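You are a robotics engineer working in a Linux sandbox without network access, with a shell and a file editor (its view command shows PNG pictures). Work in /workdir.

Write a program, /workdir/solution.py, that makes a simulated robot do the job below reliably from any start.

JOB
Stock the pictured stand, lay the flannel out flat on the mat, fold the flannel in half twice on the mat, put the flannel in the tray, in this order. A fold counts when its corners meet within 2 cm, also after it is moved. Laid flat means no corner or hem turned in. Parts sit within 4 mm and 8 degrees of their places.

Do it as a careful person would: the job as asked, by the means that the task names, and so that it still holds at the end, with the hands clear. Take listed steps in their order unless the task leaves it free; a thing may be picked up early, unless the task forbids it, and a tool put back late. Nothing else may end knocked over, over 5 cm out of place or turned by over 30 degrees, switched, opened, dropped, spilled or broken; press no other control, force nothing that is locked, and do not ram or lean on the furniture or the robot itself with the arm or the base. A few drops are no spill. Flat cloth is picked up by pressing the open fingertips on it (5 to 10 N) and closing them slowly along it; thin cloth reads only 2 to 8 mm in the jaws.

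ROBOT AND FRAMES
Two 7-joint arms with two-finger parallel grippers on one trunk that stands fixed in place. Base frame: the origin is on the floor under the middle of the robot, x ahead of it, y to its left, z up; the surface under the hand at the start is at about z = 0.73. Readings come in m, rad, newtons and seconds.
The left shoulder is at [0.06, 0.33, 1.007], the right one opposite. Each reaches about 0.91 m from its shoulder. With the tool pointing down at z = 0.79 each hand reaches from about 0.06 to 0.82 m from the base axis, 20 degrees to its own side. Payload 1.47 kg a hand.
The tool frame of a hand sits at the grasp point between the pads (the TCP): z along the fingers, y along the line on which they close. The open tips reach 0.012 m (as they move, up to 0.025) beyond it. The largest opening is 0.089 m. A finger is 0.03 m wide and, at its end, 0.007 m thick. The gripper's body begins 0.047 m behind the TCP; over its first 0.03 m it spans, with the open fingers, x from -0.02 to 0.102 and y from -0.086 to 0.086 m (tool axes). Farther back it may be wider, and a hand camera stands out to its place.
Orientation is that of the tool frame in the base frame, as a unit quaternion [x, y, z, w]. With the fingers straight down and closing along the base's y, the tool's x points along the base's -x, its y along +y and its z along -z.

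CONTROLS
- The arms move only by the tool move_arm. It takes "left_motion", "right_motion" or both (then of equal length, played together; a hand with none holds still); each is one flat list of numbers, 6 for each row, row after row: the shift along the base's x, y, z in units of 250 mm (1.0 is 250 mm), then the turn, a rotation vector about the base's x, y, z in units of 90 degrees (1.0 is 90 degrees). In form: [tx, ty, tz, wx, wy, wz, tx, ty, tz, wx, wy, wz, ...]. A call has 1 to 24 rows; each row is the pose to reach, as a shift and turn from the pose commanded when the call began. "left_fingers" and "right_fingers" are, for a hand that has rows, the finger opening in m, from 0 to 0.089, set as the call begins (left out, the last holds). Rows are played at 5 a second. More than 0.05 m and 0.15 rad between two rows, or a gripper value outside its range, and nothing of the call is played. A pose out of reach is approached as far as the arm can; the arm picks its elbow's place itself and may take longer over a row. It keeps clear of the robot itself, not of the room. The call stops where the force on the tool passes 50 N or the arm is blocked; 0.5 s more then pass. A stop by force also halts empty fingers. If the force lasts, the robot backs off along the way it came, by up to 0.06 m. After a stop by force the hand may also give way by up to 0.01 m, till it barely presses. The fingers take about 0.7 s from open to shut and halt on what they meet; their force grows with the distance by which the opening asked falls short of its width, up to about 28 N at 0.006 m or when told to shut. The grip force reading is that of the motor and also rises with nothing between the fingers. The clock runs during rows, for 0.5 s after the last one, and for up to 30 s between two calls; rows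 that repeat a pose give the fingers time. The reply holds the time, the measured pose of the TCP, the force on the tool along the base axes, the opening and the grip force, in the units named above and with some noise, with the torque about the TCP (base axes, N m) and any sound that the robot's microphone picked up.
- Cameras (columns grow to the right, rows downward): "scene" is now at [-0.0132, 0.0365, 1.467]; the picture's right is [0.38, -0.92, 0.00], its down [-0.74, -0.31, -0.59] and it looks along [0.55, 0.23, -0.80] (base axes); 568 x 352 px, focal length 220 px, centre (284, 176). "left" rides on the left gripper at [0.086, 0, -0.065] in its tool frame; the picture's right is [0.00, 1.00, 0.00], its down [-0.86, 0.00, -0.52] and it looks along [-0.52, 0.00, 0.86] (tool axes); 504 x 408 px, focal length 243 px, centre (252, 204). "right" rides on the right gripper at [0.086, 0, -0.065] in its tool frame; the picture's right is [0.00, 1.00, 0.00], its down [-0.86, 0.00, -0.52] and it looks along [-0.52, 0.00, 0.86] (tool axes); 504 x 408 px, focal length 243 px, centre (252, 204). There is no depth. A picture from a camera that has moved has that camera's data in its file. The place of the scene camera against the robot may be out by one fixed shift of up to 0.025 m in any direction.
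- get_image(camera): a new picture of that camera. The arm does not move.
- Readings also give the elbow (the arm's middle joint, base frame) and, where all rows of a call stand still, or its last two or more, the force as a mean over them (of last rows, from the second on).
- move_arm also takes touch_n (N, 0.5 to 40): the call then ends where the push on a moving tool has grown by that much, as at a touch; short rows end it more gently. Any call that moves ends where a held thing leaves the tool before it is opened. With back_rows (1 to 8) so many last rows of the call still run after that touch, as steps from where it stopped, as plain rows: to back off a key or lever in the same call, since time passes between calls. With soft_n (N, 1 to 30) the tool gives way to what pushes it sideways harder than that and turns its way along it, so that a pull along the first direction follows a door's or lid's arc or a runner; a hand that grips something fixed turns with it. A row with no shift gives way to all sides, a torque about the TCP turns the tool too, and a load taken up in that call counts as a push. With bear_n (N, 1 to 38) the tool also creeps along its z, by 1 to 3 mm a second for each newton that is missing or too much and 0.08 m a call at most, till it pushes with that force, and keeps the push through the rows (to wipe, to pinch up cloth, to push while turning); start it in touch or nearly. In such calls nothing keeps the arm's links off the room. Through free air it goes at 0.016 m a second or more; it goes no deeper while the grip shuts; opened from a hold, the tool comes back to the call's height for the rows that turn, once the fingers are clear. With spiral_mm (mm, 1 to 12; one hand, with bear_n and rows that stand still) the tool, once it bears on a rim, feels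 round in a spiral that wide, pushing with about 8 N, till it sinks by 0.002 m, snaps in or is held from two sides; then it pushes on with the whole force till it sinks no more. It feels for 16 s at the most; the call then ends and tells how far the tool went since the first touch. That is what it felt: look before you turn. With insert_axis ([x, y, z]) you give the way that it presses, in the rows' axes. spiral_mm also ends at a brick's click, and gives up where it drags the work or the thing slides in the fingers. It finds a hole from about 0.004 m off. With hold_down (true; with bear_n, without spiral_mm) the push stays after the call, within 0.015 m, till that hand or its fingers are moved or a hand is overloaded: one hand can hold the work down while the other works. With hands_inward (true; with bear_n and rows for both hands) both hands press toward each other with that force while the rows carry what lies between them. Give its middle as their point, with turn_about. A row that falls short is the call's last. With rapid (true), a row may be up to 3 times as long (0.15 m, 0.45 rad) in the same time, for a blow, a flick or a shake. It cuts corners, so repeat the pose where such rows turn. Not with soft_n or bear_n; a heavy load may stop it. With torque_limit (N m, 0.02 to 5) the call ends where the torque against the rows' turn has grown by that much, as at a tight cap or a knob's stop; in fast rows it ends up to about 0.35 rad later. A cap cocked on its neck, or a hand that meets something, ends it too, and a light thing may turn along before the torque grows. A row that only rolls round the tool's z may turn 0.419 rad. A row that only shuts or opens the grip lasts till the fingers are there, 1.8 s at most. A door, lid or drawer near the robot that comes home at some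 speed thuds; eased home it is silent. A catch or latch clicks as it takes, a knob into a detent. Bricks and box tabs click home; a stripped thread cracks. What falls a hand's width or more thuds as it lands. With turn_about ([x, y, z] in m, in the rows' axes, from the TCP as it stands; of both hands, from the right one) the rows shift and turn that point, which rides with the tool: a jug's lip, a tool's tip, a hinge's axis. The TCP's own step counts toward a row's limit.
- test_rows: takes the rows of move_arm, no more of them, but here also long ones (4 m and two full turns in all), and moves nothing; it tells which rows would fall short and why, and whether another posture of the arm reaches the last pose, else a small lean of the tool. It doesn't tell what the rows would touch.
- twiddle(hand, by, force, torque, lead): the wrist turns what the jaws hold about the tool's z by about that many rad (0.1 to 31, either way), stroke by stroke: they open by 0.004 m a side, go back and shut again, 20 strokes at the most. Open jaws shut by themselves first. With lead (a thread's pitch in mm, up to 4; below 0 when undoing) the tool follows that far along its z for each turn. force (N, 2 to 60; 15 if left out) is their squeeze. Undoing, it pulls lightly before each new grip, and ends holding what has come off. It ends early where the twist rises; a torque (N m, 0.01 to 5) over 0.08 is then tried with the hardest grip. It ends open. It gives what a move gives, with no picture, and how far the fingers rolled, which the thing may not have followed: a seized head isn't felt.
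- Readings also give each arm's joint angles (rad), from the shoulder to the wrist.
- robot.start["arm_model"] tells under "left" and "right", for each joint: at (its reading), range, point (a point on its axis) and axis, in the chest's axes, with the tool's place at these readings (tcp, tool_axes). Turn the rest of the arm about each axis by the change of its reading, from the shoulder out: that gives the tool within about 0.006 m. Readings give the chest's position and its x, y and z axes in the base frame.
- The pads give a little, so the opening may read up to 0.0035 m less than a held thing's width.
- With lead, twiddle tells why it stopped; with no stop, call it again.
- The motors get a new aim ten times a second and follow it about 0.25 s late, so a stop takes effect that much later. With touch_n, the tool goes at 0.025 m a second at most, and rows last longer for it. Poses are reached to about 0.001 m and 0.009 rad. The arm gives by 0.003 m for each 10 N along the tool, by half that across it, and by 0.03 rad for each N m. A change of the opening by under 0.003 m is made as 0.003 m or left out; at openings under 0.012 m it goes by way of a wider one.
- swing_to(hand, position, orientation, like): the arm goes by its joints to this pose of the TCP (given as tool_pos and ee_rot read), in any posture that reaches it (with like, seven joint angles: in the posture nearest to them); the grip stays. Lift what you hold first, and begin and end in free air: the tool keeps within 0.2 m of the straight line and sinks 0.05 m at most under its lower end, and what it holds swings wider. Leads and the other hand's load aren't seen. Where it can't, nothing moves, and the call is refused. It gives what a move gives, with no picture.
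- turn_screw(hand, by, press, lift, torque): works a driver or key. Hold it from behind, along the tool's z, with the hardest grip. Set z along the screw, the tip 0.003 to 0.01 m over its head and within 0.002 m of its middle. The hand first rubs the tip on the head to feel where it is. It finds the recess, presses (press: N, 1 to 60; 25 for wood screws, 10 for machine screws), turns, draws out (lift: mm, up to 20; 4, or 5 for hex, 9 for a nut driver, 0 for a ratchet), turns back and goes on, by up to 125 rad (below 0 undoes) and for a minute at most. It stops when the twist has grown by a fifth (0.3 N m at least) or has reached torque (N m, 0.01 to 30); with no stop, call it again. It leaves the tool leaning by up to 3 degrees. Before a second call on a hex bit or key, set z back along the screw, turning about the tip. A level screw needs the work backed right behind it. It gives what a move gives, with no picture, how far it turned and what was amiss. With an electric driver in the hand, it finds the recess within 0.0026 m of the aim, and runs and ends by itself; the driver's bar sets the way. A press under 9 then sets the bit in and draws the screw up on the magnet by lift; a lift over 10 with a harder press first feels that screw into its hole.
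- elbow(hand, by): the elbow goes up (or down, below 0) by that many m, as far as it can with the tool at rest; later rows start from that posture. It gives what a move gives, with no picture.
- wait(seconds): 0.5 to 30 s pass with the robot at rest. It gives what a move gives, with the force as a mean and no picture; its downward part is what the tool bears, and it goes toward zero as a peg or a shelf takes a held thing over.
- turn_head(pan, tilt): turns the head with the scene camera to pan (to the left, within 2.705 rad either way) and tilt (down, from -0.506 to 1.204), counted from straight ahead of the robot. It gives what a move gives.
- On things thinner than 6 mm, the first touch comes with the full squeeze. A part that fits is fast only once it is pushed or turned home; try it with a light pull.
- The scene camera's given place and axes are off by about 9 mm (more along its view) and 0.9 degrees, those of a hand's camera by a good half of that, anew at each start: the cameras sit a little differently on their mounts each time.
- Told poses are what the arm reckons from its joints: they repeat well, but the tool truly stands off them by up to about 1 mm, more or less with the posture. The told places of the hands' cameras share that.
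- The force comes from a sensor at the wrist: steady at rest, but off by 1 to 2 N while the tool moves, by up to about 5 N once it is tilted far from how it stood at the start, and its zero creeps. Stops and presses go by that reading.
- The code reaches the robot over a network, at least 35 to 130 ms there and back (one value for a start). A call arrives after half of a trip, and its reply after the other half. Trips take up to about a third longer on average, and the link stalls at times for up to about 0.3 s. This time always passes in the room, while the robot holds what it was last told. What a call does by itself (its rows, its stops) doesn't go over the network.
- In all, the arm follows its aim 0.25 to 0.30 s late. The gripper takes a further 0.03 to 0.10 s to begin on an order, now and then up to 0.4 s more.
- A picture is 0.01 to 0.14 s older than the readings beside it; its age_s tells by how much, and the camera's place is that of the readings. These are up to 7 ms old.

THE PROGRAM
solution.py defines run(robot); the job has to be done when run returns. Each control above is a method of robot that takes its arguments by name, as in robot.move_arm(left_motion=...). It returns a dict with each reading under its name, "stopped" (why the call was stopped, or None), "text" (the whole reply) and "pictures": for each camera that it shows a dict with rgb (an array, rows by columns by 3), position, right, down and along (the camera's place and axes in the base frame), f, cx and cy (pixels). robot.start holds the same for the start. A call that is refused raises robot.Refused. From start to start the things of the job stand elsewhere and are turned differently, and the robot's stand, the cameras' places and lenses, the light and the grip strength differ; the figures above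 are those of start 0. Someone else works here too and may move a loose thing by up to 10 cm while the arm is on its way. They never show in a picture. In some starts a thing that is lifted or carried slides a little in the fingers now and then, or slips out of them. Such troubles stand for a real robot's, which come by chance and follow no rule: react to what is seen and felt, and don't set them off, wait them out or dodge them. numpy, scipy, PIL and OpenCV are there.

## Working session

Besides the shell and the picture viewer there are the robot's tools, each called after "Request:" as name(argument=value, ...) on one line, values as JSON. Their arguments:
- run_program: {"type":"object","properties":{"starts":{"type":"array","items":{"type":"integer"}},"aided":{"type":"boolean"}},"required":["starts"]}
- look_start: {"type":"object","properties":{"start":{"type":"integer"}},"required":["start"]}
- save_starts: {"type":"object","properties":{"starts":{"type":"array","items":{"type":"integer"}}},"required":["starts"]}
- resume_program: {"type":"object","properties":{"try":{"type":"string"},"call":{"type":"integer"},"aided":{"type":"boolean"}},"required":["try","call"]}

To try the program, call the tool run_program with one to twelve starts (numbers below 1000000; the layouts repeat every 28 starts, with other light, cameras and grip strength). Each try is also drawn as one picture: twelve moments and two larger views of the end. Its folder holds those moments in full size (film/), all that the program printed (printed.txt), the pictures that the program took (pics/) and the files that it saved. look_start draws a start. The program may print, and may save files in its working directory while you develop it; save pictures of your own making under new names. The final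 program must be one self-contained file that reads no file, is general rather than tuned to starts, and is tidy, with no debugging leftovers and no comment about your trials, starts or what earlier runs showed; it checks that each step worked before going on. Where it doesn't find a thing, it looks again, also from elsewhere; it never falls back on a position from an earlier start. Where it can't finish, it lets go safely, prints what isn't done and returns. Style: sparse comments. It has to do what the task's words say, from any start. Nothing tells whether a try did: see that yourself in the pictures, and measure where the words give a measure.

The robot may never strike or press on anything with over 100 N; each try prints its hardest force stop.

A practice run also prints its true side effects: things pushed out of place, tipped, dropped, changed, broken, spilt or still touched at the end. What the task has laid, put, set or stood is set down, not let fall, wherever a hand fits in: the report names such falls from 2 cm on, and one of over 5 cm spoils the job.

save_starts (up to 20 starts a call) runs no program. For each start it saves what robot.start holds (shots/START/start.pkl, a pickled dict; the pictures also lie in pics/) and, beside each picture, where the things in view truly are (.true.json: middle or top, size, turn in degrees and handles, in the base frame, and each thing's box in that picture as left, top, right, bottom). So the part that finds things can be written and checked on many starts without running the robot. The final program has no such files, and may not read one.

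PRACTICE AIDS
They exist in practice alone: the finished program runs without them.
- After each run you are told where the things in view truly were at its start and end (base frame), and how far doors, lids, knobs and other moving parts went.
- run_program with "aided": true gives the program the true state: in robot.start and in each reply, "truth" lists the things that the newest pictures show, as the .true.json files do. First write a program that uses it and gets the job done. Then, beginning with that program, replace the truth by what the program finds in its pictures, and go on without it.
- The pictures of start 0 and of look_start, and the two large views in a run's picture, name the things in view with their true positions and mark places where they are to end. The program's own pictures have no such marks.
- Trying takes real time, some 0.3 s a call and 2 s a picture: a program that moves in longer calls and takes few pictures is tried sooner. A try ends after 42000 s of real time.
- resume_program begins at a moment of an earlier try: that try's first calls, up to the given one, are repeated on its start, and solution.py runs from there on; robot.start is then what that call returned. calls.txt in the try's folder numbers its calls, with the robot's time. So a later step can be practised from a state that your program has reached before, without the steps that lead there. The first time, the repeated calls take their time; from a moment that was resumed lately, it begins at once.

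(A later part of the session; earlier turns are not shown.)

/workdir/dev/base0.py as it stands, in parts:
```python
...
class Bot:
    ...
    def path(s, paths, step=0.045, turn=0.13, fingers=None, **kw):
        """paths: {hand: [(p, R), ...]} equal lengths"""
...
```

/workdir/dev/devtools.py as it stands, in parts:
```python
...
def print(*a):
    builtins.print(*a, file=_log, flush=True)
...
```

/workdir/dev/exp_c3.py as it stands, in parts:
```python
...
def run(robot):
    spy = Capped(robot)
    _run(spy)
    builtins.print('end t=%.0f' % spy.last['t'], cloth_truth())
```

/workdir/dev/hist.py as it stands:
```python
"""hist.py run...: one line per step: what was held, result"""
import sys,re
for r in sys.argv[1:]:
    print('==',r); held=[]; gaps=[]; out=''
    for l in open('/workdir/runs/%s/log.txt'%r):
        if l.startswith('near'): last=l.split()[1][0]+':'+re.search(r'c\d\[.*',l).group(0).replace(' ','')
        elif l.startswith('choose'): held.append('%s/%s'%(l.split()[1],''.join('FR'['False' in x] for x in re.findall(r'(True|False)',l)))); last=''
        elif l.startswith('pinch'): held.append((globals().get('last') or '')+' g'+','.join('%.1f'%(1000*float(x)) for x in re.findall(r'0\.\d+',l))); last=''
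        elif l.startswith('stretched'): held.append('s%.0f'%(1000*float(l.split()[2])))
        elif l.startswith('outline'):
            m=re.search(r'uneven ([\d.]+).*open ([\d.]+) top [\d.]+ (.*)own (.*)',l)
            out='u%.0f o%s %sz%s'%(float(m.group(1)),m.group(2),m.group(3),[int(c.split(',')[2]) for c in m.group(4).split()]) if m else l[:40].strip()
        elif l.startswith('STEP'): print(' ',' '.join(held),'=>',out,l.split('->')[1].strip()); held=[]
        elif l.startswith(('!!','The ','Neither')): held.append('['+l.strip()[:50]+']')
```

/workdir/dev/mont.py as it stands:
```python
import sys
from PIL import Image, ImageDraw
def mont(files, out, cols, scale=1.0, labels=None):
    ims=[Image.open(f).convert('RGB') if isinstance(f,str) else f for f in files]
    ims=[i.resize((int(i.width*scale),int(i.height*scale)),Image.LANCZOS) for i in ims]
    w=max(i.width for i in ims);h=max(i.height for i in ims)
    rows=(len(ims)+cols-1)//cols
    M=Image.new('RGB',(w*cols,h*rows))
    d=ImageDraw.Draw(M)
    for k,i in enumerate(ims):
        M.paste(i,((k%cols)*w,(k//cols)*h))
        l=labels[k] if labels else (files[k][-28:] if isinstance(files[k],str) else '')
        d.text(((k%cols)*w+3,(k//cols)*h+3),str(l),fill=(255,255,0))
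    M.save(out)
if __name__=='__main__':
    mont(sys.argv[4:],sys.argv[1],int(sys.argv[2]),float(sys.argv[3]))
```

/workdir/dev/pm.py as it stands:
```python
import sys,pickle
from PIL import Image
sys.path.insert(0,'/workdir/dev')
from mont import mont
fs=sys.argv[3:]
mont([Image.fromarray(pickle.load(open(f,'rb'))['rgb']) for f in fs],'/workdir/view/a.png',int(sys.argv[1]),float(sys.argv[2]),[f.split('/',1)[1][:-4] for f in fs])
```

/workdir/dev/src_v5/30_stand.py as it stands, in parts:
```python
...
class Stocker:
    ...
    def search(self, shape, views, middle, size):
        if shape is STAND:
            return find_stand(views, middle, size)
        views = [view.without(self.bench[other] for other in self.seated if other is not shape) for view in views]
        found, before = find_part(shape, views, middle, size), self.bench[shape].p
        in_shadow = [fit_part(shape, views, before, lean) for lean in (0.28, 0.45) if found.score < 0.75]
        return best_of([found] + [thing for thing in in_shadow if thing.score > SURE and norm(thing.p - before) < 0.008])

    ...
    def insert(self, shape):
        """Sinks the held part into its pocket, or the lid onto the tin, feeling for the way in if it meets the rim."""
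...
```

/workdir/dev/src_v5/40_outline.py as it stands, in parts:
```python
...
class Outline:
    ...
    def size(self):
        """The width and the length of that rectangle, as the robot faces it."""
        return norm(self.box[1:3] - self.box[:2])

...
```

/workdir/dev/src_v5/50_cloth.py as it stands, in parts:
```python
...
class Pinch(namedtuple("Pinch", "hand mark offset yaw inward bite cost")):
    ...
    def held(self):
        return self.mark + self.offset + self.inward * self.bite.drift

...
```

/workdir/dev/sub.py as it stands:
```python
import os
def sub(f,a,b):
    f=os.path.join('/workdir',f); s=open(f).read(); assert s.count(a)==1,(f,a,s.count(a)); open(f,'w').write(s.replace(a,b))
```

```bash
cd /workdir; sed -n 262,310p src/50_cloth.py; python3 dev/hist.py $(ls runs | grep ^048_) | cut -c1-260
```

```text
        for hand in set(HANDS) - set(self.holding):
            if self.holding:
                self.rig.go(hand, self.rig.aim[hand].moved(0.03 * UP), fingers=0.03)
                self.bench.park(hand)
        if self.holding:
            pinches, mat = dict(self.holding), self.bench[MAT].p
            middle = np.mean([self.tips(hand) for hand in pinches], 0)
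            way, end, up = -unit(sum(pinch.inward for pinch in pinches.values())), middle[:2], middle[2] - TABLE
            path = []
            if up > 0.08:
                way, end = vec(-1, 0), vec(mat[0] - 0.13, np.clip(middle[1], mat[1] - 0.05, mat[1] + 0.03))
                path.append((min(up, 0.3) - 0.02, up))
            path.append((0, self.bench.support(end) - TABLE + 0.012))
            self.carry({hand: [Stop(self.tips(hand)[:2] + end - middle[:2] - short * way, height, self.rig.aim[hand].yaw)
                               for short, height in path] for hand in pinches}, way, 0.025, rest=1)
            self.holding = pinches
            self.release(way, 0.03)


class Folder(Hands):
    """Spreads the flannel, folds it twice and lays it in the tray."""
    HANDY = vec(0.38, 0.16)
    MOST_STEPS = 24

    def __init__(self, bench):
        super().__init__(bench)
        self.place, self.laid_edge = bench[MAT].p[:2], []
        self.passes, self.repeats = 0, 0

    def look(self, height=0.42, top=HEM.top):
        """The whole outline from above; where it is cut off or missing, the hand looks again from elsewhere."""
        bench, place = self.bench, self.place
        hand = "left" if place[1] > 0.03 else "right"
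        bench.park(other_hand(hand))
        bench.unwind(hand)
        for attempt, shift in enumerate([(0, 0), (0, 0), (0.05, -0.15), (-0.1, 0.15), (0.1, 0.1), (-0.1, -0.1)]):
            view = bench.view_of(hand, place, height + 0.02 * attempt, -PI / 2, 0.12)
            outline = Outline(view, place, 0.9, bench.support(place) - TABLE + top)
            if outline.whole and (norm(outline.middle - place) < 0.07 or attempt > 1):
                self.place = outline.middle
                dbg("outline %.3f uneven %.1f" % (outline.area / SIDE ** 2, 1000 * outline.unevenness()), outline.size, cloth_truth())
                return outline
            place, height = outline.middle if outline.found else bench[MAT].p[:2] + shift, 0.42
        raise Trouble("the flannel was not found")

    def spot(self, toward, length, width, run_up):
        """A handy place on the mat for a rectangle that is laid along a heading, clear of other things and with room for the run-up."""
        bench, options = self.bench, []
        rim = np.array([vec(place * [length, width] / 2, 0.008) for place in grid(*[np.linspace(-1, 1, 11)] * 2) if np.abs(place).max() > 0.99])
== 048_start310
  [!! 152 ['release', 'set_down'] ['left hand out of ] [!! 154 ['travel', 'unwind'] ['left hand out of rea] 3.59/RF r:c0[13,8,3] g1.6 l:c3[1,-1,1] g0.0 l:c3[1,0,1] g0.0 l:c3[1,2,1] g2.9 s304 => u57 o0.83  z[1, 1, 11, 1] 0 t=509
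  1.32/FF l:c2[-1,6,11] g2.9 r:c1[-1,15,1] g9.1 s305 => u14 o0.99  z[1, 1, 14, 1] 0 t=588
  2.66/FF r:c2[7,-4,14] g2.9 l:c3[-1,0,1] g2.9 s312 => u13 o0.98  z[3, 1, 2, 1] 0 t=663
  2.23/FF l:c0[0,0,3] g0.0 l:c0[0,0,1] g0.8 l:c0[3,1,8] g1.6 r:c1[1,2,1] g2.1 s319 => u271 o0.41  z[20, 17, 1, 1] 0 t=782
  3.72/FF [!! 524 ['raise_elbow', 'hover'] ['right hand out o] r:c2[5,67,1] g3.9 l:c0[-7,-77,22] g3.9 s319 => u145 o0.58  z[4, 1, 19, 13] 0 t=863
  3.57/FF [!! 569 ['raise_elbow', 'hover'] ['right hand out o] r:c2[7,8,19] g30.4 l:c1[-18,15,1] g2.9 s303 => u22 o0.94  z[6, 18, 3, 14] 0 t=931
  0.37/FF l:c0[-1,-2,6] g2.9 r:c3[-2,-9,14] g5.2 s310 => u7 o0.96  z[3, 1, 7, 1] 1 t=1011
  [!! 664 ['raise_elbow', 'hover'] ['right hand out o]  g2.1,2.9 => u177 o0.48 PAIRS 11 25 z[7, 20, 26, 3] 2 t=1061
== 048_start318
  6.39/ l:c1[-36,66,1] g3.6 => u211 o0.39  z[-14, 1, 1, 2] 0 t=341
  2.81/RF r:c1[-33,72,1] g2.8 l:c2[-6,55,1] g2.8 s205 => u114 o0.7  z[1, 15, 3, 1] 0 t=423
  5.05/FF l:c2[65,-2,3] g12.0 r:c1[69,-8,14] g2.4 s233 => u91 o0.71  z[1, 12, 3, 1] 0 t=488
  5.13/ l:c3[-1,-1,1] g2.8 => u97 o0.76  z[1, 12, 3, 1] 0 t=525
  1.68/FF r:c0[0,1,1] g2.8 l:c3[-2,-1,1] g2.8 s316 => u7 o1.0  z[11, 14, 2, 12] 1 t=607
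   g2.8,2.8 => u173 o0.51 PAIRS 14 21 z[12, 15, 1, 1] 2 t=662
   g3.2  g4.4 => u246 o0.27 ALL 29 z[1, 19, 2, 1] 3 t=724
  [!! 472 ['raise_elbow', 'hover'] ['right hand out o]  g4.0,4.4 => u247 o0.26 ALL 32 z[5, 24, 8, 6] 4 t=782
== 048_start319
  5.73/ => u271 o0.19  z[15, 1, 1, 5] 0 t=335
  5.66/ l:c0[14,5,15] g1.5 => u268 o0.2  z[7, 1, 1, 7] 0 t=369
  2.43/RF r:c0[2,0,7] g2.0 l:c3[-6,5,7] g4.0 s286 => u65 o0.82  z[10, 1, 1, 6] 0 t=440
  2.24/RF r:c0[6,0,10] g2.4 l:c3[-3,0,6] g2.9 s303 => u21 o0.95  z[5, 13, 1, 1] 0 t=509
  0.42/FF r:c0[0,-1,5] g2.0 l:c3[-1,-9,1] g2.9 s312 => u12 o0.97  z[7, 16, 1, 1] 1 t=573
   g2.9,2.4 => u172 o0.49 PAIRS 12 24 z[8, 18, 2, 6] 2 t=621
   g4.0  g4.0  g5.3 => u245 o0.27 ALL 38 z[1, 21, 3, 1] 0 t=702
  3.16/FF l:c3[-23,-145,1] g11.2 r:c3[-1,8,1] g3.3 s165 => u168 o0.51 PAIRS 10 16 z[1, 1, 8, 1] 0 t=780
  3.49/FF l:c0[0,-1,1] g2.9 r:c1[1,2,1] g2.9 s313 => u166 o0.52 PAIRS 21 27 z[6, 13, 1, 4] 0 t=851
  1.25/FF r:c1[-144,23,13] g2.4 l:c0[-148,5,6] g2.9 s318 => u156 o0.55 PAIRS 28 58 z[1, 1, 2, 1] 0 t=922
  1.74/FF l:c3[-2,0,1] g2.4 r:c2[-1,2,2] g2.9 s314 => u10 o0.99  z[2, 1, 9, 12] 1 t=997
   g2.9,2.4 => u169 o0.5 PAIRS 7 15 z[1, 3, 8, 1] 2 t=1050
== 048_start320
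  2.69/FF r:c0[2,11,10] g3.1 l:c3[-4,0,2] g3.1 s295 => u123 o0.61  z[20, 9, 1, 4] 0 t=379
  2.25/FF r:c1[1,-4,9] g1.9 l:c2[-34,-3,1] g2.8 s308 => u39 o0.9  z[1, 30, 5, 11] 0 t=461
  2.84/FF r:c0[2,2,1] g2.8 l:c3[0,-4,11] g2.8 s306 => u8 o1.0  z[12, 2, 1, 2] 1 t=538
  [!! 345 ['raise_elbow', 'hover'] ['right hand out o]  g2.8,0.0  g1.5 => u184 o0.5 PAIRS 8 20 z[17, 4, 1, 9] 2 t=607
  [!! 389 ['raise_elbow', 'hover'] ['right hand out o]  g4.0  g4.0  g5.9 => u247 o0.26 ALL 19 z[1, 15, 11, 1] 3 t=694
   g4.3,5.9 => u248 o0.26 ALL 16 z[5, 18, 17, 7] 4 t=760
== 048_start321
  [The stand is not fully stocked: the block was not ] 2.99/RF r:c0[13,-3,15] g1.6 [!! 291 ['raise_elbow', 'hover'] ['left hand out of] l:c3[0,-2,1] g2.9 s318 => u14 o0.97  z[1, 5, 1, 1] 0 t=474
  0.64/FF [!! 321 ['raise_elbow', 'hover'] ['left hand out of] l:c2[1,1,1] g2.9 r:c1[0,0,5] g2.9 s316 => u2 o0.98  z[1, 9, 12, 12] 1 t=548
   g2.9,2.4 => u169 o0.5 PAIRS 6 14 z[2, 12, 1, 1] 2 t=599
   g3.5  g2.4  g4.0  g4.0 => u190 o0.44 PAIRS 20 21 z[4, 12, 1, 1] 0 t=703
  3.26/FF l:c2[5,-157,1] g12.8 r:c2[1,1,1] g1.9 s140 => u175 o0.53  z[1, 9, 4, 1] 0 t=776
  1.48/FF r:c1[7,2,9] g2.9 [!! 532 ['raise_elbow', 'hover'] ['left hand out of] l:c0[-2,-1,1] g2.9 s319 => u28 o0.98  z[13, 17, 1, 1] 0 t=848
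  1.31/FF l:c2[2,1,1] g2.9 r:c1[11,2,17] g2.4 s316 => u21 o1.0  z[1, 10, 13, 23] 0 t=922
  1.11/FF r:c0[-2,1,1] g2.9 l:c1[4,1,10] g2.9 s318 => u14 o1.0  z[1, 1, 8, 28] 0 t=997
  0.86/FF l:c2[1,-1,8] g1.6 r:c1[1,-1,1] g1.6 s318 => u11 o0.98  z[1, 7, 10, 27] 1 t=1062
== 048_start324
  2.09/RF r:c0[0,5,1] g2.3 l:c3[-11,-3,1] g3.2 s296 => u70 o0.83  z[1, 11, 1, -11] 0 t=319
  1.16/FF l:c1[2,3,11] g2.7 r:c0[1,2,1] g2.7 s316 => u3 o1.0  z[10, 9, 1, 13] 1 t=387
   g2.7,2.7 => u171 o0.52 PAIRS 8 21 z[9, 1, 1, 15] 2 t=441
   g4.0  g4.4  g5.3 => u249 o0.26 ALL 22 z[1, 1, 2, 18] 3 t=522
   g4.8,6.3 => u248 o0.26 ALL 24 z[5, 7, 8, 22] 4 t=582
== 048_start325
  2.62/RF r:c0[-7,-13,6] g3.3 [!! 233 ['raise_elbow', 'hover'] ['left hand out of] l:c3[0,-1,1] g2.7 s308 => u14 o0.96  z[11, 5, 1, 1] 0 t=369
  0.83/FF l:c2[1,0,1] g2.7 r:c1[0,1,5] g2.4 s313 => outline 1.022 uneven -1.3 [0.341  0.3449 1 t=440
  [!! 305 ['raise_elbow', 'hover'] ['right hand out o]  g2.1,2.1 => u180 o0.5 PAIRS 29 37 z[7, 1, 1, 1] 2 t=491
   g2.7  g3.3  g4.5 => u248 o0.26 ALL 31 z[10, 1, 4, 3] 3 t=576
   g6.9,3.6 => u246 o0.27 ALL 28 z[14, 5, 9, 8] 0 t=633
  4.94/FF l:c3[13,-154,8] g4.5 [!! 453 ['raise_elbow', 'hover'] ['right hand out o] r:c2[1,-1,12] g3.9 s168 => u272 o0.19 ALL 65 z[21, 11, 9, 27] 0 t=715
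  3.83/FF l:c3[-75,-87,27] g6.9 r:c2[-83,17,21] g3.9 => u240 o0.29  z[1, 1, 1, 1] 0 t=788
  5.80/FF l:c0[0,-1,1] g2.4 r:c1[-48,91,1] g3.3 s199 => u105 o0.68  z[17, 22, 4, 6] 0 t=856
  1.52/FF r:c0[7,-5,17] g3.6 l:c3[2,0,5] g3.3 s286 => u18 o0.97  z[14, 1, 1, 1] 0 t=931
  0.65/FF r:c1[0,0,1] g2.7 [!! 640 ['raise_elbow', 'hover'] ['left hand out of] l:c2[-1,4,1] g2.7 s315 => u8 o0.99  z[1, 14, 12, 8] 1 t=1010
   g2.7,1.2  g2.7 => u176 o0.52 PAIRS 18 37 z[1, 14, 1, 1] 0 t=1077
== 048_start327
== 048_start330
  2.94/FF r:c0[2,6,4] g2.0 l:c3[1,-1,1] g2.7 s319 => u17 o0.97  z[1, 20, 1, 1] 0 t=401
  3.52/FF r:c0[2,3,1] g2.7 [!! 297 ['raise_elbow', 'hover'] ['left hand out of] l:c1[-2,20,20] g2.7 s297 => u8 o1.0  z[9, -5, 12, 14] 0 t=475
  0.25/FF l:c2[2,1,12] g2.7 r:c3[-1,-7,13] g2.7 s304 => u0 o0.99  z[1, 18, 9, 9] 1 t=546
  [!! 371 ['raise_elbow', 'hover'] ['left hand out of]  g3.2,2.7 => u167 o0.52 PAIRS 2 9 z[2, 1, 1, 9] 2 t=594
   g4.0  g4.0  g4.0  g4.5 => u249 o0.26 ALL 82 z[3, 2, 1, 1] 3 t=691
   g4.5,5.3 => u248 o0.26 ALL 14 z[8, 7, 7, 5] 4 t=748
== 048_start331
  [!! 111 ['travel', 'take'] ['left hand out of reach] 2.96/RF r:c0[11,6,15] g1.6 l:c3[-2,-1,1] g2.9 s317 => u11 o0.98  z[1, 10, 1, 1] 0 t=398
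  0.50/FF l:c2[0,-1,1] g2.9 r:c1[1,0,9] g1.9 s316 => u10 o0.99  z[1, 1, 15, 5] 1 t=470
   g2.9,1.9 => u181 o0.51 PAIRS 12 15 z[3, 2, 1, 2] 2 t=518
   g2.4  g2.4  g2.4  g2.4 => u188 o0.46 PAIRS 32 44 z[1, 1, 1, 6] 0 t=621
  3.40/FF r:c2[0,1,1] g2.9 [!! 471 ['travel', 'hover'] ['stopped in row 6 (rig] => u190 o0.5 PAIRS 32 47 z[1, 1, 1, 6] 0 t=671
  2.86/FF l:c3[42,-142,6] g3.2 r:c2[44,-142,1] g2.9 s319 => u175 o0.5 PAIRS 6 10 z[2, 5, 1, 1] 0 t=747
  1.51/FF l:c0[0,0,2] g2.9 r:c1[0,1,4] g2.4 s318 => u2 o0.98  z[10, 11, 1, 9] 1 t=818
  [!! 578 ['raise_elbow', 'hover'] ['right hand out o]  g2.9,2.9 => u167 o0.52 PAIRS 7 13 z[1, 13, 7, 1] 2 t=867
   g4.0  g6.7 => u248 o0.26 ALL 12 z[4, 1, 8, 4] 3 t=925
   g4.0,6.7 => u248 o0.26 ALL 9 z[7, 5, 14, 8] 4 t=986
== 048_start333
  5.33/ l:c3[0,2,7] g3.2 => u242 o0.28  z[10, 1, 1, 14] 0 t=308
  6.02/ l:c2[25,26,1] g5.1 => u194 o0.42  z[7, 1, 1, 14] 0 t=353
  5.37/ l:c3[1,4,14] g2.7 => u202 o0.46  z[10, 1, 1, 1] 0 t=384
  5.31/ l:c2[-9,32,1] g3.5 => u172 o0.51  z[8, 1, 1, 1] 0 t=428
  5.52/ l:c3[1,-1,1] g2.7 => u194 o0.5  z[7, 1, 1, 1] 0 t=464
  5.48/ l:c2[-8,23,1] g4.9 => u186 o0.52  z[12, 1, 1, 1] 0 t=502
  5.44/ l:c3[0,-1,1] g2.4 => u182 o0.51  z[12, 1, 1, 1] 0 t=534
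  5.87/ l:c2[-24,19,1] g5.9 => u194 o0.52  z[13, 1, 1, 1] 0 t=575
  5.18/ l:c2[-10,28,1] g5.7 => u208 o0.52  z[11, 1, 1, 1] 0 t=620
  4.76/ l:c3[2,0,1] g2.7 => u190 o0.53  z[16, 1, 1, 1] 0 t=658
  5.40/ l:c2[-3,17,1] g5.7 => u194 o0.55  z[9, 1, 1, 3] 0 t=697
  5.58/ l:c3[1,-1,3] g2.7 => u186 o0.54  z[8, 1, 1, 1] 0 t=733
  5.99/ l:c2[-23,20,1] g5.1 => u204 o0.55  z[9, 1, 1, 2] 0 t=773
  5.87/ l:c2[-10,28,1] g4.1 => u236 o0.55  z[11, 1, 1, 2] 0 t=816
  5.75/ l:c3[2,0,2] g2.7 => u191 o0.57  z[14, 1, 1, 1] 0 t=852
  5.61/ l:c2[-19,24,1] g4.3 => u231 o0.58  z[8, 1, 1, 1] 0 t=892
  5.71/ l:c3[1,0,1] g2.4 => u186 o0.57  z[14, 1, 1, 1] 0 t=925
  5.55/ l:c2[-23,21,1] g4.1 => u196 o0.58  z[10, 1, 1, 1] 0 t=973
  5.68/ l:c3[1,1,1] g2.7 => u170 o0.56  z[9, 1, 1, 1] 0 t=1010
  5.57/ l:c2[-21,23,1] g3.5 => u221 o0.55  z[7, 1, 1, 1] 0 t=1049
  5.80/ l:c2[-12,28,1] g4.1 => u169 o0.61  z[1, 1, 3, 1] 0 t=1091
== 048_start335
  2.43/FF r:c2[1,4,1] g3.1 [!! 249 ['raise_elbow', 'hover'] ['left hand out of] l:c3[-63,25,1] g1.9 s180 => u152 o0.53  z[1, 5, 11, 1] 0 t=391
  2.56/FF l:c0[-1,-2,1] g2.8 r:c1[11,77,6] g2.5 s241 => u87 o0.75  z[8, 1, 21, 2] 0 t=464
  1.55/FF r:c0[6,1,8] g2.8 l:c3[-3,-1,2] g2.8 s318 => u7 o0.98  z[1, 1, 11, 1] 1 t=534
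  [!! 364 ['raise_elbow', 'hover'] ['left hand out of]  g2.5,2.8 => u170 o0.52 PAIRS 10 18 z[3, 5, 6, 3] 2 t=583
   g3.1  g4.0  g4.0  g4.3 => u243 o0.28 ALL 56 z[1, 8, 6, 1] 0 t=689
  3.94/FF l:c3[-22,-137,1] g2.5 r:c3[6,1,1] g8.4 s165 => u224 o0.33 PAIRS 21 22 z[7, 19, 22, 21] 0 t=761
  2.75/RF [!! 520 ['raise_elbow', 'hover'] ['right hand out o] r:c0[0,-4,7] g3.1 l:c3[33,-13,21] g3.1 s310 => u217 o0.35 PAIRS 15 54 z[4, 19, 36, 19] 0 t=848
  4.45/RF r:c0[6,-3,4] g3.1 l:c2[-135,99,35] g3.1 s245 => u213 o0.36 PAIRS 25 40 z[9, 1, 6, 1] 0 t=922
  3.01/RF r:c0[1,3,9] g2.8 l:c1[-19,7,1] g2.8 s285 => u22 o0.94  z[4, 23, 27, 2] 0 t=994
  0.65/FF [!! 656 ['raise_elbow', 'hover'] ['left hand out of] l:c2[0,5,27] g2.8 r:c3[0,-1,2] g2.8 s317 => u17 o0.97  z[2, 1, 3, 14] 0 t=1070
```

```bash
cd /workdir; cat > dev/f1.py <<'E'
"""f1.py run...: corners before/after each fold step"""
import sys,re,numpy as np
np.set_printoptions(linewidth=220,precision=0,suppress=True)
def own(l): return np.array([[int(x) for x in c.split(',')] for c in re.search(r'own ((?:-?\d+,-?\d+,-?\d+ ?){4})',l).group(1).split()])
for r in sys.argv[1:]:
    L=open('/workdir/runs/%s/log.txt'%r).read().split('\n'); last=None; before=None; info=[]
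    for l in L:
        if l.startswith('outline') and 'own' in l: last=own(l); size=re.search(r'\[(.*?)\]',l).group(1)
        if l.startswith('pinch'): info.append('g'+','.join('%.1f'%(1000*float(x)) for x in re.findall(r'0\.\d+',l)))
        if l.startswith('plan'): info.append('p'+l.split()[1]); way=re.search(r'way=array\(\[(.*?)\]',l).group(1); way=np.array([float(x) for x in way.split(',')]); info.append('ru'+re.search(r'run_up=(?:np.float64\()?([\d.]{1,5})',l).group(1))
        if l.startswith('STEP'):
            if 'once' in l and before is not None:
                # order: left half (top) near, far ; right half near, far
                o=np.argsort(-before[:,1]); T=sorted(o[:2],key=lambda k:before[k,0]); B=sorted(o[2:],key=lambda k:before[k,0])
                side=np.array([way[1],-way[0]])
                d=[(last[t]-last[b]) for t,b in zip(T,B)]
                print(r[-6:],'top-bottom (outward, +x, z):',[[int(-x[:2]@way),int(x[:2]@side),int(x[2])] for x in d],'z before T',before[T,2],'B',before[B,2],'after',last[T,2],last[B,2],'size',np.array([float(x) for x in size.split()])*1000,' '.join(info))
            before=last; info=[]
E
python3 dev/f1.py $(ls runs | grep -E '^(035|045|048)_'); grep -h -E "^outline.*,-[0-9]+( |$)" runs/04*/log.txt | cut -c1-200
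```

```text
outline 0.949 uneven 25.5 [0.34   0.3405] open 0.95 top 0.742  own 222,63,2 547,109,9 508,434,1 193,372,-16
outline 0.398 uneven 211.3 [0.1818 0.2882] open 0.39 top 0.785  own 228,204,-14 270,175,1 508,169,1 506,294,2
outline 0.843 uneven 70.2 [0.3242 0.3319] open 0.83 top 0.766  own 258,74,1 572,159,11 421,403,1 212,373,-11
outline 1.020 uneven 8.1 [0.3413 0.3546] open 1.0 top 0.744  own 231,-3,9 202,324,-5 534,359,12 556,31,14Traceback (most recent call last):
  File "/workdir/dev/f1.py", line 10, in <module>
    if l.startswith('plan'): info.append('p'+l.split()[1]); way=re.search(r'way=array\(\[(.*?)\]',l).group(1); way=np.array([float(x) for x in way.split(',')]); info.append('ru'+re.search(r'run_up=(?:np.float64\()?([\d.]{1,5})',l).group(1))
                                                                ^^^^^^^^^^^^^^^^^^^^^^^^^^^^^^^^^^^^^^^^^^
AttributeError: 'NoneType' object has no attribute 'group'
```

```bash
cd /workdir; cat runs/048_start327/log.txt | cut -c1-250 | tail -40; cat runs/048_start327/printed.txt | tail; tail -20 runs/048_start327/trace.txt | cut -c1-330
```

```text
sits block 0.8808289347134746 [-0.0965 -0.854   0.5872] 0.14532741003875274 [[ 0.3  0.8 -0.8] t0.0/0 y0.2]
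sits rouge 0.8353210751871596 [-0.2362  0.5402 -0.382 ] 0.3224841738812988 [[ 0.3 -0.6 -0.3] t0.0/0 y-0.8]
STOCKED t=218
tray 0.5870423575557279 [[-2.4 -0.6 -0. ] t0.0/0 y0.1]
tray again 0.7885092737469808 [ 0.0009 -0.0001  0.    ] goal [ 0.    -0.042  0.   ] 0.04999999999999982
tray grip 0.0029 [-0.32  0.02  0.11]
tray slid 0.0029 [-0.5   2.13  2.28] [0.0001 0.0004 0.0004]
tray 0.5449920899144973 [[-2.7 -0.1 -0. ] t0.0/0 y-0.0]
tray 0.5775524411402422 [[-2.5 -0.4 -0. ] t0.0/0 y-0.1]
outline 0.201 uneven 267.8 [0.1723 0.2197] open 0.2 top 0.82  own 410,323,5 451,265,1 589,185,1 602,365,1
spot [-0.0234  0.0382] Spot(middle=array([0.4267, 0.3332]), way=array([-1.,  0.]), run_up=0.08)
choose 5.92 [('left', array([0.4189, 0.3192]), np.float64(-0.59), np.True_, 'c0[-9, 4, 5]'), ('right', array([0.5247, 0.1828]), np.float64(-3.57), np.True_, 'c2[64, 2, 1]')]
near left [-3.6586 -1.5716] c0[-5, 5, 5]
  aloft left -0.6
pinch False ['left'] [0.0195]
near left [1.4197 0.986 ] c0[-6, 4, 6]
  aloft left -0.8
  shut [0.0026]
shut open 0.2 top 0.82  own 426,351,12 451,265,1 588,186,1 602,365,1 [] []
pinch True ['left'] [0.0026]
near right [ 4.8102 16.5146] c2[58, -13, 1]
  aloft right 4.5
  aloft right -0.1
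  shut [0.0045]
shut open 0.2 top 0.799  own 428,351,33 454,267,1 579,173,17 635,358,12 [array([0.4511, 0.3347, 0.7477])] [0.0026]
!! 229 ['close', 'take_tip'] ['right hand out of reach, approached as far as the arm can: row 3 (row 3: the arm is stretched; short by 0.004 m and 0.017 rad)']
pinch True ['right'] [0.0045]
stretched 0.13133946955411954 0.29439410445725567 0.0026 0.0038
hang open 0.17 top 1.085  own 673,501,326 659,216,231 640,123,297 692,277,140 [array([0.6751, 0.4788, 1.039 ]), array([0.6744, 0.1883, 1.051 ])] [0.0026, 0.0038]
The flannel is not folded and in the tray: the flannel was not found.
Traceback (most recent call last):
  File "solution.py", line 2121, in run
    worker.run()
    ~~~~~~~~~~^^
  File "solution.py", line 2098, in run
    outline = self.look(height, top)
  File "solution.py", line 1869, in look
    raise Trouble("the flannel was not found")
<run_path>.Trouble: the flannel was not found

end t=364 open 0.47 top 0.776  own 284,480,1 250,223,1 206,116,1 454,231,5
243 can_play<travel<view_of test_rows  ['every row is in reach']
244 travel<view_of<run move_arm t=350.8 {'left_fingers': 0.089} | l [0.4265, 0.3109, 1.071] F[-0.04, -0.25, 0.29] g0.089/0.1 J[-0.8, -0.5, 0.7, 2.1, 0.2, 1.4, 1.4] 
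245 view_of<run get_image left 
246 can_play<travel<view_of test_rows  ['every row is in reach']
247 travel<view_of<run move_arm t=353.3 {'left_fingers': 0.089} | l [0.3081, 0.2342, 1.0899] F[-0.58, -0.26, 0.01] g0.089/0.0 J[-0.5, -0.9, 0.6, 2.2, 0.3, 1.7, 1.5] 
248 view_of<run get_image left 
249 can_play<travel<view_of test_rows  ['every row is in reach']
250 travel<view_of<run move_arm t=355.2 {'left_fingers': 0.089} | l [0.3098, 0.2323, 1.1115] F[-0.2, -0.17, -0.04] g0.089/0.0 J[-0.6, -0.9, 0.6, 2.2, 0.3, 1.7, 1.5] 
251 view_of<run get_image left 
252 can_play<travel<view_of test_rows  ['every row is in reach']
253 travel<view_of<run move_arm t=357.1 {'left_fingers': 0.089} | l [0.3098, 0.2361, 1.1302] F[-0.24, 0.07, 0.07] g0.089/0.1 J[-0.6, -0.9, 0.6, 2.1, 0.3, 1.8, 1.5] 
254 view_of<run get_image left 
255 can_play<travel<view_of test_rows  ['every row is in reach']
256 travel<view_of<run move_arm t=359.1 {'left_fingers': 0.089} | l [0.31, 0.2394, 1.1506] F[-0.16, 0.1, 0.04] g0.089/0.1 J[-0.6, -0.8, 0.6, 2.0, 0.2, 1.8, 1.5] 
257 view_of<run get_image left 
258 can_play<travel<view_of test_rows  ['every row is in reach']
259 travel<view_of<run move_arm t=361.0 {'left_fingers': 0.089} | l [0.3096, 0.2433, 1.1713] F[-0.29, 0.07, 0.11] g0.089/0.0 J[-0.6, -0.8, 0.6, 2.0, 0.2, 1.9, 1.5] 
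260 view_of<run get_image left 
261 can_play<travel<park test_rows  ['every row is in reach']
262 travel<park<run move_arm t=364.3 {} | l [0.3592, 0.5192, 0.9494] F[0.1, 0.57, -0.18] g0.089/0.0 J[-0.7, -0.4, 0.1, 2.5, 0.0, 1.0, 0.7] 
```

```bash
cd /workdir; python3 - <<'E'
import sys; sys.path.insert(0,'dev')
from sub import sub
sub('dev/f1.py',"if l.startswith('plan'): info","if l.startswith('plan') and 'way=' in l: info")
E
python3 dev/f1.py $(ls runs | grep -E '^(045|048)_') 2>&1 | tail -40; ls runs/048_start327/*.pkl | tail -8
```

```text
art293 top-bottom (outward, +x, z): [[-332, -5, -2], [-333, -4, 11]] z before T [11 12] B [13  1] after [11 12] [13  1] size [338. 339.] p0.45 ru0.11
art293 top-bottom (outward, +x, z): [[-332, -5, -2], [-333, -4, 11]] z before T [11 12] B [13  1] after [11 12] [13  1] size [339. 340.] p1.05 ru0.11
art293 top-bottom (outward, +x, z): [[-332, -5, -2], [-333, -4, 11]] z before T [11 12] B [13  1] after [11 12] [13  1] size [338. 340.] p1.65 ru0.11
art293 top-bottom (outward, +x, z): [[-332, -7, -3], [-335, -2, 11]] z before T [10 12] B [13  1] after [10 12] [13  1] size [338. 337.] p12 ru0.11
art293 top-bottom (outward, +x, z): [[-332, -7, -3], [-335, -2, 11]] z before T [10 12] B [13  1] after [10 12] [13  1] size [339. 337.] p12 ru0.11
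art293 top-bottom (outward, +x, z): [[-332, -7, -3], [-335, -2, 11]] z before T [10 12] B [13  1] after [10 12] [13  1] size [338. 337.] p12 ru0.11
art293 top-bottom (outward, +x, z): [[-334, -7, -3], [-335, -1, 10]] z before T [10 11] B [13  1] after [10 11] [13  1] size [339. 338.] p12 ru0.11
art293 top-bottom (outward, +x, z): [[-334, -7, -3], [-335, -1, 10]] z before T [10 11] B [13  1] after [10 11] [13  1] size [338. 337.] p12 ru0.11
art293 top-bottom (outward, +x, z): [[-334, -7, -3], [-335, -1, 10]] z before T [10 11] B [13  1] after [10 11] [13  1] size [338. 337.] p12 ru0.11
art293 top-bottom (outward, +x, z): [[-335, 10, -3], [-334, 7, 10]] z before T [ 8 11] B [11  1] after [ 8 11] [11  1] size [339. 340.] p0.51 ru0.11
art293 top-bottom (outward, +x, z): [[-335, 10, -3], [-334, 7, 10]] z before T [ 8 11] B [11  1] after [ 8 11] [11  1] size [339. 340.] p1.12 ru0.11
art293 top-bottom (outward, +x, z): [[-335, 10, -3], [-334, 7, 10]] z before T [ 8 11] B [11  1] after [ 8 11] [11  1] size [339. 340.] p1.71 ru0.11
art293 top-bottom (outward, +x, z): [[-336, 10, -3], [-334, 7, 10]] z before T [ 8 11] B [11  1] after [ 8 11] [11  1] size [339. 340.] p2.29 ru0.11
art293 top-bottom (outward, +x, z): [[-336, 10, -3], [-334, 7, 10]] z before T [ 8 11] B [11  1] after [ 8 11] [11  1] size [340. 341.] p2.89 ru0.11
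art294 top-bottom (outward, +x, z): [[-3, 0, -3], [-2, 8, -7]] z before T [8 6] B [6 5] after [1 1] [4 8] size [172. 341.] p0.43 ru0.108 g2.9,2.9
art298 top-bottom (outward, +x, z): [[-4, -3, -12], [2, 6, -12]] z before T [1 1] B [11 11] after [1 1] [13 13] size [172. 342.] p0.81 ru0.11 g2.8,2.8
art301 top-bottom (outward, +x, z): [[0, -10, -16], [1, 0, -2]] z before T [8 1] B [13  1] after [1 1] [17  3] size [173. 342.] p0.08 ru0.11 g2.9,2.9
art304 top-bottom (outward, +x, z): [[1, -8, -2], [-5, -1, -6]] z before T [11 10] B [1 5] after [1 1] [3 7] size [173. 341.] p0.0 ru0.11 g2.7,2.7
art307 top-bottom (outward, +x, z): [[-325, 17, -11], [-333, 19, 2]] z before T [1 7] B [12  5] after [1 7] [12  5] size [340. 342.] p1.08 ru0.11
art307 top-bottom (outward, +x, z): [[-325, 17, -11], [-333, 19, 2]] z before T [1 7] B [12  5] after [1 7] [12  5] size [340. 342.] p1.67 ru0.11
art307 top-bottom (outward, +x, z): [[-325, 17, -11], [-333, 19, 2]] z before T [1 7] B [12  5] after [1 7] [12  5] size [340. 342.] p2.26 ru0.11
art307 top-bottom (outward, +x, z): [[-325, 17, -11], [-333, 19, 2]] z before T [1 7] B [12  5] after [1 7] [12  5] size [341. 342.] p2.87 ru0.11
art307 top-bottom (outward, +x, z): [[-325, 17, -11], [-333, 19, 2]] z before T [1 7] B [12  5] after [1 7] [12  5] size [340. 341.] p3.47 ru0.11
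art307 top-bottom (outward, +x, z): [[-325, 17, -11], [-333, 19, 2]] z before T [1 7] B [12  5] after [1 7] [12  5] size [340. 342.] p4.06 ru0.11
art307 top-bottom (outward, +x, z): [[-326, 17, -11], [-333, 19, 2]] z before T [1 7] B [12  5] after [1 7] [12  5] size [340. 342.] p4.67 ru0.11
art307 top-bottom (outward, +x, z): [[-326, 17, -11], [-333, 19, 2]] z before T [1 7] B [12  5] after [1 7] [12  5] size [339. 342.] p5.27 ru0.11
art307 top-bottom (outward, +x, z): [[-326, 17, -11], [-333, 19, 2]] z before T [1 7] B [12  5] after [1 7] [12  5] size [340. 342.] p5.88 ru0.11
art310 top-bottom (outward, +x, z): [[-4, -9, 4], [-23, -9, -6]] z before T [3 1] B [1 7] after [ 7 20] [ 3 26] size [177. 348.] p0.0 ru0.11 g2.1,2.9
art318 top-bottom (outward, +x, z): [[-8, 2, -11], [4, 15, -14]] z before T [12  2] B [11 14] after [1 1] [12 15] size [171. 345.] p0.43 ru0.11 g2.8,2.8
art319 top-bottom (outward, +x, z): [[-10, 6, -2], [1, 18, -16]] z before T [1 1] B [ 7 16] after [6 2] [ 8 18] size [171. 348.] p0.5 ru0.104 g2.9,2.4
art319 top-bottom (outward, +x, z): [[-1, 0, -7], [7, 13, -2]] z before T [12  2] B [9 1] after [1 1] [8 3] size [172. 346.] p0.5 ru0.104 g2.9,2.4
art320 top-bottom (outward, +x, z): [[-17, 6, -8], [-5, 5, -3]] z before T [2 1] B [12  2] after [9 1] [17  4] size [171. 349.] p0.0 ru0.11 g2.8,0.0 g1.5
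art321 top-bottom (outward, +x, z): [[-1, -9, -11], [-4, -5, -1]] z before T [12 12] B [9 1] after [1 1] [12  2] size [172. 342.] p0.34 ru0.11 g2.9,2.4
art324 top-bottom (outward, +x, z): [[1, 0, -8], [6, 15, -14]] z before T [9 1] B [10 13] after [1 1] [ 9 15] size [170. 343.] p0.0 ru0.11 g2.7,2.7
art325 top-bottom (outward, +x, z): [[36, 8, 0], [-28, 3, -6]] z before T [13  7] B [1 7] after [1 1] [1 7] size [172. 346.] p0.0 ru0.109 g2.1,2.1
art325 top-bottom (outward, +x, z): [[33, 9, -13], [-6, 17, 0]] z before T [12  8] B [14  1] after [1 1] [14  1] size [183. 352.] p0.0 ru0.109 g2.7,1.2 g2.7
art330 top-bottom (outward, +x, z): [[-3, -3, -8], [-2, -1, -1]] z before T [ 9 18] B [9 1] after [1 1] [9 2] size [171. 341.] p0.0 ru0.11 g3.2,2.7
art331 top-bottom (outward, +x, z): [[-8, -13, -1], [-5, -11, -1]] z before T [15  5] B [1 1] after [1 2] [2 3] size [171. 349.] p0.0 ru0.11 g2.9,1.9
art331 top-bottom (outward, +x, z): [[3, -4, -12], [-4, 0, -6]] z before T [10  9] B [11  1] after [1 1] [13  7] size [173. 341.] p0.0 ru0.11 g2.9,2.9
art335 top-bottom (outward, +x, z): [[-1, 10, 0], [-14, 12, 1]] z before T [ 1 11] B [1 1] after [3 6] [3 5] size [171. 347.] p0.68 ru0.074 g2.5,2.8
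runs/048_start327/p234_left_dbghang.pkl
runs/048_start327/p235_right_dbghang.pkl
runs/048_start327/p245_left_view_of.pkl
runs/048_start327/p248_left_view_of.pkl
runs/048_start327/p251_left_view_of.pkl
runs/048_start327/p254_left_view_of.pkl
runs/048_start327/p257_left_view_of.pkl
runs/048_start327/p260_left_view_of.pkl
```

```bash
cd /workdir; cat > dev/curl.py <<'E'
"""curl.py run...: corner heights before/after each laying of an open cloth"""
import sys,re,numpy as np
def own(l): return np.array([[int(x) for x in c.split(',')] for c in re.search(r'own ((?:-?\d+,-?\d+,-?\d+ ?){4})',l).group(1).split()])
def sense(c): return np.sign(sum(c[k,0]*c[(k+1)%4,1]-c[k,1]*c[(k+1)%4,0] for k in range(4)))
H=[];T=[]
for r in sys.argv[1:]:
    L=open('/workdir/runs/%s/log.txt'%r).read().split('\n'); last=before=None; held={}; ob=0
    for l in L:
        if l.startswith('outline') and 'own' in l: last=own(l); o=float(re.search(r'open ([\d.]+)',l).group(1))
        if l.startswith('near'): m=re.search(r'c(\d)\[',l); cur=(l.split()[1][0],int(m.group(1)))
        if l.startswith('pinch True') and len(re.findall(r'0\.\d+',l))==1 and 'cur' in dir(): held[cur[1]]=(cur[0],float(re.findall(r'0\.\d+',l)[0])*1000)
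        if l.startswith('STEP'):
            if 'flat' in l and before is not None and o>0.93 and len(held)==2:
                flip=sense(before)!=sense(last)
                for k in range(4):
                    (H if k in held else T).append((r[-3:],k,int(before[k,2]),int(last[k,2]),'flip' if flip else 'same',ob,held.get(k,('R' if last[k,1]<last[:,1].mean() else 'L',0))))
            before=last; ob=o; held={}
for name,A in (('held',H),('trailing',T)):
    for f in ('same','flip'):
        print(name,f,' '.join('c%d%s:%d>%d'%(a[1],a[6][0],a[2],a[3]) for a in sorted(A,key=lambda a:a[2]) if a[4]==f and a[5]>0.8))
    print(name,'from heap',' '.join('c%d:%d'%(a[1],a[3]) for a in A if a[5]<=0.8))
E
python3 dev/curl.py $(ls runs | grep -E '^(035|045|048)_')
```

```text
held same c1l:1>1 c3l:1>1 c3l:1>1 c0r:1>1 c1r:1>7 c1r:2>1 c0r:3>9 c2r:3>7 c2l:4>9 c1l:5>1 c0r:5>7 c0l:6>8 c1r:6>17 c3l:6>1 c2l:8>10 c2l:9>8 c0r:10>3 c0r:10>5 c1l:10>1 c1r:13>11 c3l:14>17 c2r:14>2
held flip c2l:1>12 c0r:1>10 c0r:1>10 c0r:1>10 c1l:1>10 c2r:1>4 c3l:1>17 c2l:1>10 c2l:1>9 c3r:1>8 c0r:1>10 c1r:1>14 c2l:1>12 c2l:1>9 c0r:1>12 c0r:1>10 c3r:1>15 c2l:1>16 c1r:1>1 c0r:1>12 c2l:1>12 c2l:1>13 c0r:1>10 c2l:1>13 c1r:1>14 c2l:1>12 c0r:1>9 c2l:1>15 c2l:2>10 c3r:2>14 c1r:3>12 c1r:3>13 c1r:5>1 c3l:5>1 c1l:5>10 c1r:5>9 c1r:5>1 c0l:6>3 c1l:7>10 c1l:7>8 c1r:9>2 c1r:10>1 c2l:11>14 c3l:11>2 c1l:11>9 c1l:12>5 c2l:12>9 c3r:14>1 c3r:14>9 c2l:15>1 c1r:17>10 c1l:20>-5 c1r:22>1 c2l:27>3
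held from heap c1:5 c2:11 c0:19 c3:4 c0:11 c1:10 c0:4 c3:1 c2:1 c3:1 c0:4 c1:16 c0:1 c3:17 c2:3 c3:14 c0:6 c1:9 c0:4 c1:17 c1:2 c2:11 c1:7 c2:34 c0:11 c3:1 c0:7 c1:8 c0:1 c3:1 c1:18 c2:3 c0:11 c3:12 c2:9 c3:12 c0:13 c1:17 c0:14 c3:1 c0:10 c1:11 c0:1 c3:1 c0:4 c1:23
trailing same c1R:1>1 c2R:1>1 c3L:1>1 c3L:1>5 c0L:1>3 c1R:1>1 c1R:1>13 c2L:1>1 c2L:1>1 c0R:1>1 c0R:2>1 c2L:4>4 c2L:4>4 c0R:4>1 c3L:13>11 c1R:13>16 c2L:13>8 c0L:16>16 c3R:23>28 c3R:24>24 c3R:24>24 c3L:28>27
trailing flip c3L:-16>13 c3R:-11>13 c1L:-5>18 c2L:1>9 c2L:1>4 c3R:1>24 c2L:1>3 c3R:1>2 c0R:1>1 c3L:1>12 c0R:1>1 c3L:1>13 c1R:1>11 c2L:1>2 c3L:1>12 c0R:1>6 c3L:1>8 c0R:1>1 c3L:1>1 c0R:1>1 c3L:1>12 c3L:1>23 c2L:1>1 c3L:1>7 c3L:1>8 c2L:1>12 c3R:1>14 c0R:1>1 c3L:1>5 c0R:2>1 c3R:3>1 c0R:3>5 c2R:3>7 c3L:4>7 c0R:4>2 c2L:5>1 c0L:8>1 c3R:9>1 c2L:9>1 c0R:9>1 c1L:9>1 c0R:9>1 c0R:11>1 c0R:11>7 c0R:13>1 c0R:14>1 c1L:15>3 c1R:17>1 c1L:18>1 c0R:19>10 c1L:23>1 c3R:26>1 c1R:30>2 c2L:34>4
trailing from heap c0:1 c3:12 c1:3 c2:1 c2:1 c3:16 c1:1 c2:1 c0:1 c1:12 c2:1 c3:1 c1:11 c2:1 c0:16 c1:1 c2:10 c3:4 c2:1 c3:16 c0:1 c3:12 c0:1 c3:3 c1:7 c2:1 c2:6 c3:5 c1:4 c2:1 c0:6 c3:14 c1:14 c2:2 c0:2 c1:1 c2:1 c3:1 c1:1 c2:1 c2:1 c3:9 c1:1 c2:11 c2:27 c3:2
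```

```bash
cd /workdir; python3 dev/pm.py 3 1.0 runs/048_start327/p245_left_view_of.pkl runs/048_start327/p248_left_view_of.pkl runs/048_start327/p260_left_view_of.pkl; cat dev/flats.py dev/cu.py dev/lib.py | head -90
```

```text
"""flats.py run...: the flat state before the first fold, corners enlarged"""
import sys; sys.path.insert(0,'/workdir/dev')
from lib import *
ims=[];lab=[]
for r in sys.argv[1:]:
    vs=[v for v in views_of('runs/'+r,'p*_left_view_of.pkl') if 'flannel' in v.truth and v.truth['flannel']['lies_open']>.96]
    vs=[v for v in vs if norm(v.eye[:2]-v.truth['flannel']['centre'][:2])<.25]
    v=vs[0]; T=v.truth['flannel']
    g=lambda im:(np.clip(im/255*1.3,0,1)**.6*255).astype(np.uint8)
    pl=Plan(T['centre'],.42,.42/240,.732); ims.append(g(pl.draw(v,v.rgb)[0])); lab.append(r[4:])
    for k,q in enumerate(T['own_corners']):
        c=np.array(q[:2])+.02*unit(np.array(T['centre'][:2])-q[:2])
        pl=Plan(c,.1,.1/240,.732); im=g(pl.draw(v,v.rgb)[0])
        cv2.circle(im,tuple(pl.pixel(v.on_plane(v.project(q),.732)).round().astype(int).tolist()),2,(255,255,0))
        ims.append(im); lab.append('c%d z%d'%(k,(q[2]-.73)*1000))
show(ims,5,1,lab)
"""cu.py hand tags runs...: bright close-ups between the jaws"""
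import pickle, cv2, numpy as np, glob, sys
rows=[]; tags=sys.argv[2].split(',')
for r in sys.argv[3:]:
    ims=[]
    for t in tags:
        fs=sorted(glob.glob('/workdir/runs/%s*/p*%s_dbg%s.pkl'%(r,sys.argv[1],t.split(':')[0]))); k=int(t.split(':')[1]) if ':' in t else 0
        im=pickle.load(open(fs[k],'rb'))['rgb'][170:330,190:314].astype(np.float32)/255 if len(fs)>k else np.zeros((160,124,3))
        im=(np.clip(im*1.3,0,1)**0.5*255).astype(np.uint8); w=min(240,1600//len(tags))
        im=cv2.resize(im,(w,int(w*1.3)),interpolation=cv2.INTER_CUBIC); cv2.putText(im,r+' '+t,(4,14),0,.45,(255,255,0),1); ims.append(im)
    rows.append(np.hstack(ims))
cv2.imwrite('/workdir/view/a.png',np.vstack(rows)[...,::-1])
"""Loads src/*.py into this namespace for offline work."""
import glob, pickle, sys, time
for _f in sorted(glob.glob('/workdir/src/*.py')):
    exec(compile(open(_f).read(), _f, 'exec'))
np.set_printoptions(precision=4, suppress=True, linewidth=200)
from PIL import Image
sys.path.insert(0, '/workdir/dev')
from mont import mont
def load(pattern):
    return [dict(pickle.load(open(f, 'rb')), file=f) for f in sorted(glob.glob(pattern))]
def show(ims, cols, scale=1.0, labels=None, out='/workdir/view/a.png'):
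    mont([Image.fromarray(np.ascontiguousarray(i)) for i in ims], out, cols, scale, labels or [''] * len(ims))
NAMES = {'stand': 'polishing stand', 'tin': 'wax tin', 'lid': 'wax tin lid', 'block': 'buffing block', 'rouge': 'rouge bar', 'board': 'polishing board'}
def overlay(view, things, half=60, zoom=3, centre=None, ):
    c = view.project(things[0].p if centre is None else centre).round()
    im = cv2.resize(cv2.getRectSubPix(view.rgb, (2 * half + 1, 2 * half + 1), tuple(c)), None, fx=zoom, fy=zoom, interpolation=cv2.INTER_CUBIC)
    for t in things:
        for q in t.edges_in(view)[1]:
            q = (q - c + half + .5) * zoom - .5
            cv2.circle(im, (int(round(q[0] * 8)), int(round(q[1] * 8))), 8, (0, 255, 255), -1, cv2.LINE_AA, 3)
    return im
def tilt_deg(t): return np.degrees(np.arccos(np.clip(t.axis[2], -1, 1)))
def yaw_deg(t): return np.degrees(angle_of(t.rot.apply([1, 0, 0])))
def layout(s):
    import json
    T = {}
    for f in glob.glob('/workdir/shots/%d/**/*.true.json' % (s % 28), recursive=True):
        t = json.load(open(f)); t = t if isinstance(t, list) else t.get('things', t)
        T.update({x['name']: x for x in t})
    return T
def against_truth(t): return ""
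import re
def mount_of(run):
    t = open(run + '/log.txt').read()
    return [np.array(eval(x)) for x in re.findall(r"array\((\[[^]]*\])\)", t[t.index('wall'):].split('\n')[0])]
def views_of(run, pattern):
    m = mount_of(run); out = []
    for p in load(run + '/' + pattern):
        h = 'right' if '_right_' in p['file'] else 'left'
        v = View(p, m[h == 'right'], p['state'][h + '_finger_gap']); v.truth = p['truth']; v.state = p['state']; v.file = p['file']
        v.pose = Pose.of(p['state'][h + '_tool_pos'], Rot.from_quat(p['state'][h + '_ee_rot']), 0); out.append(v)
    return out
def true_thing(shape, truth):
    t = truth[NAMES[shape.name]]
    return Thing(shape, t['centre'], turned(np.radians(t['yaw']))), t['tilt']
def cloth_truth(): return ''
def corner_truth(p): return ''
def dbg(*a): pass
def dbg_look(*a): pass
```

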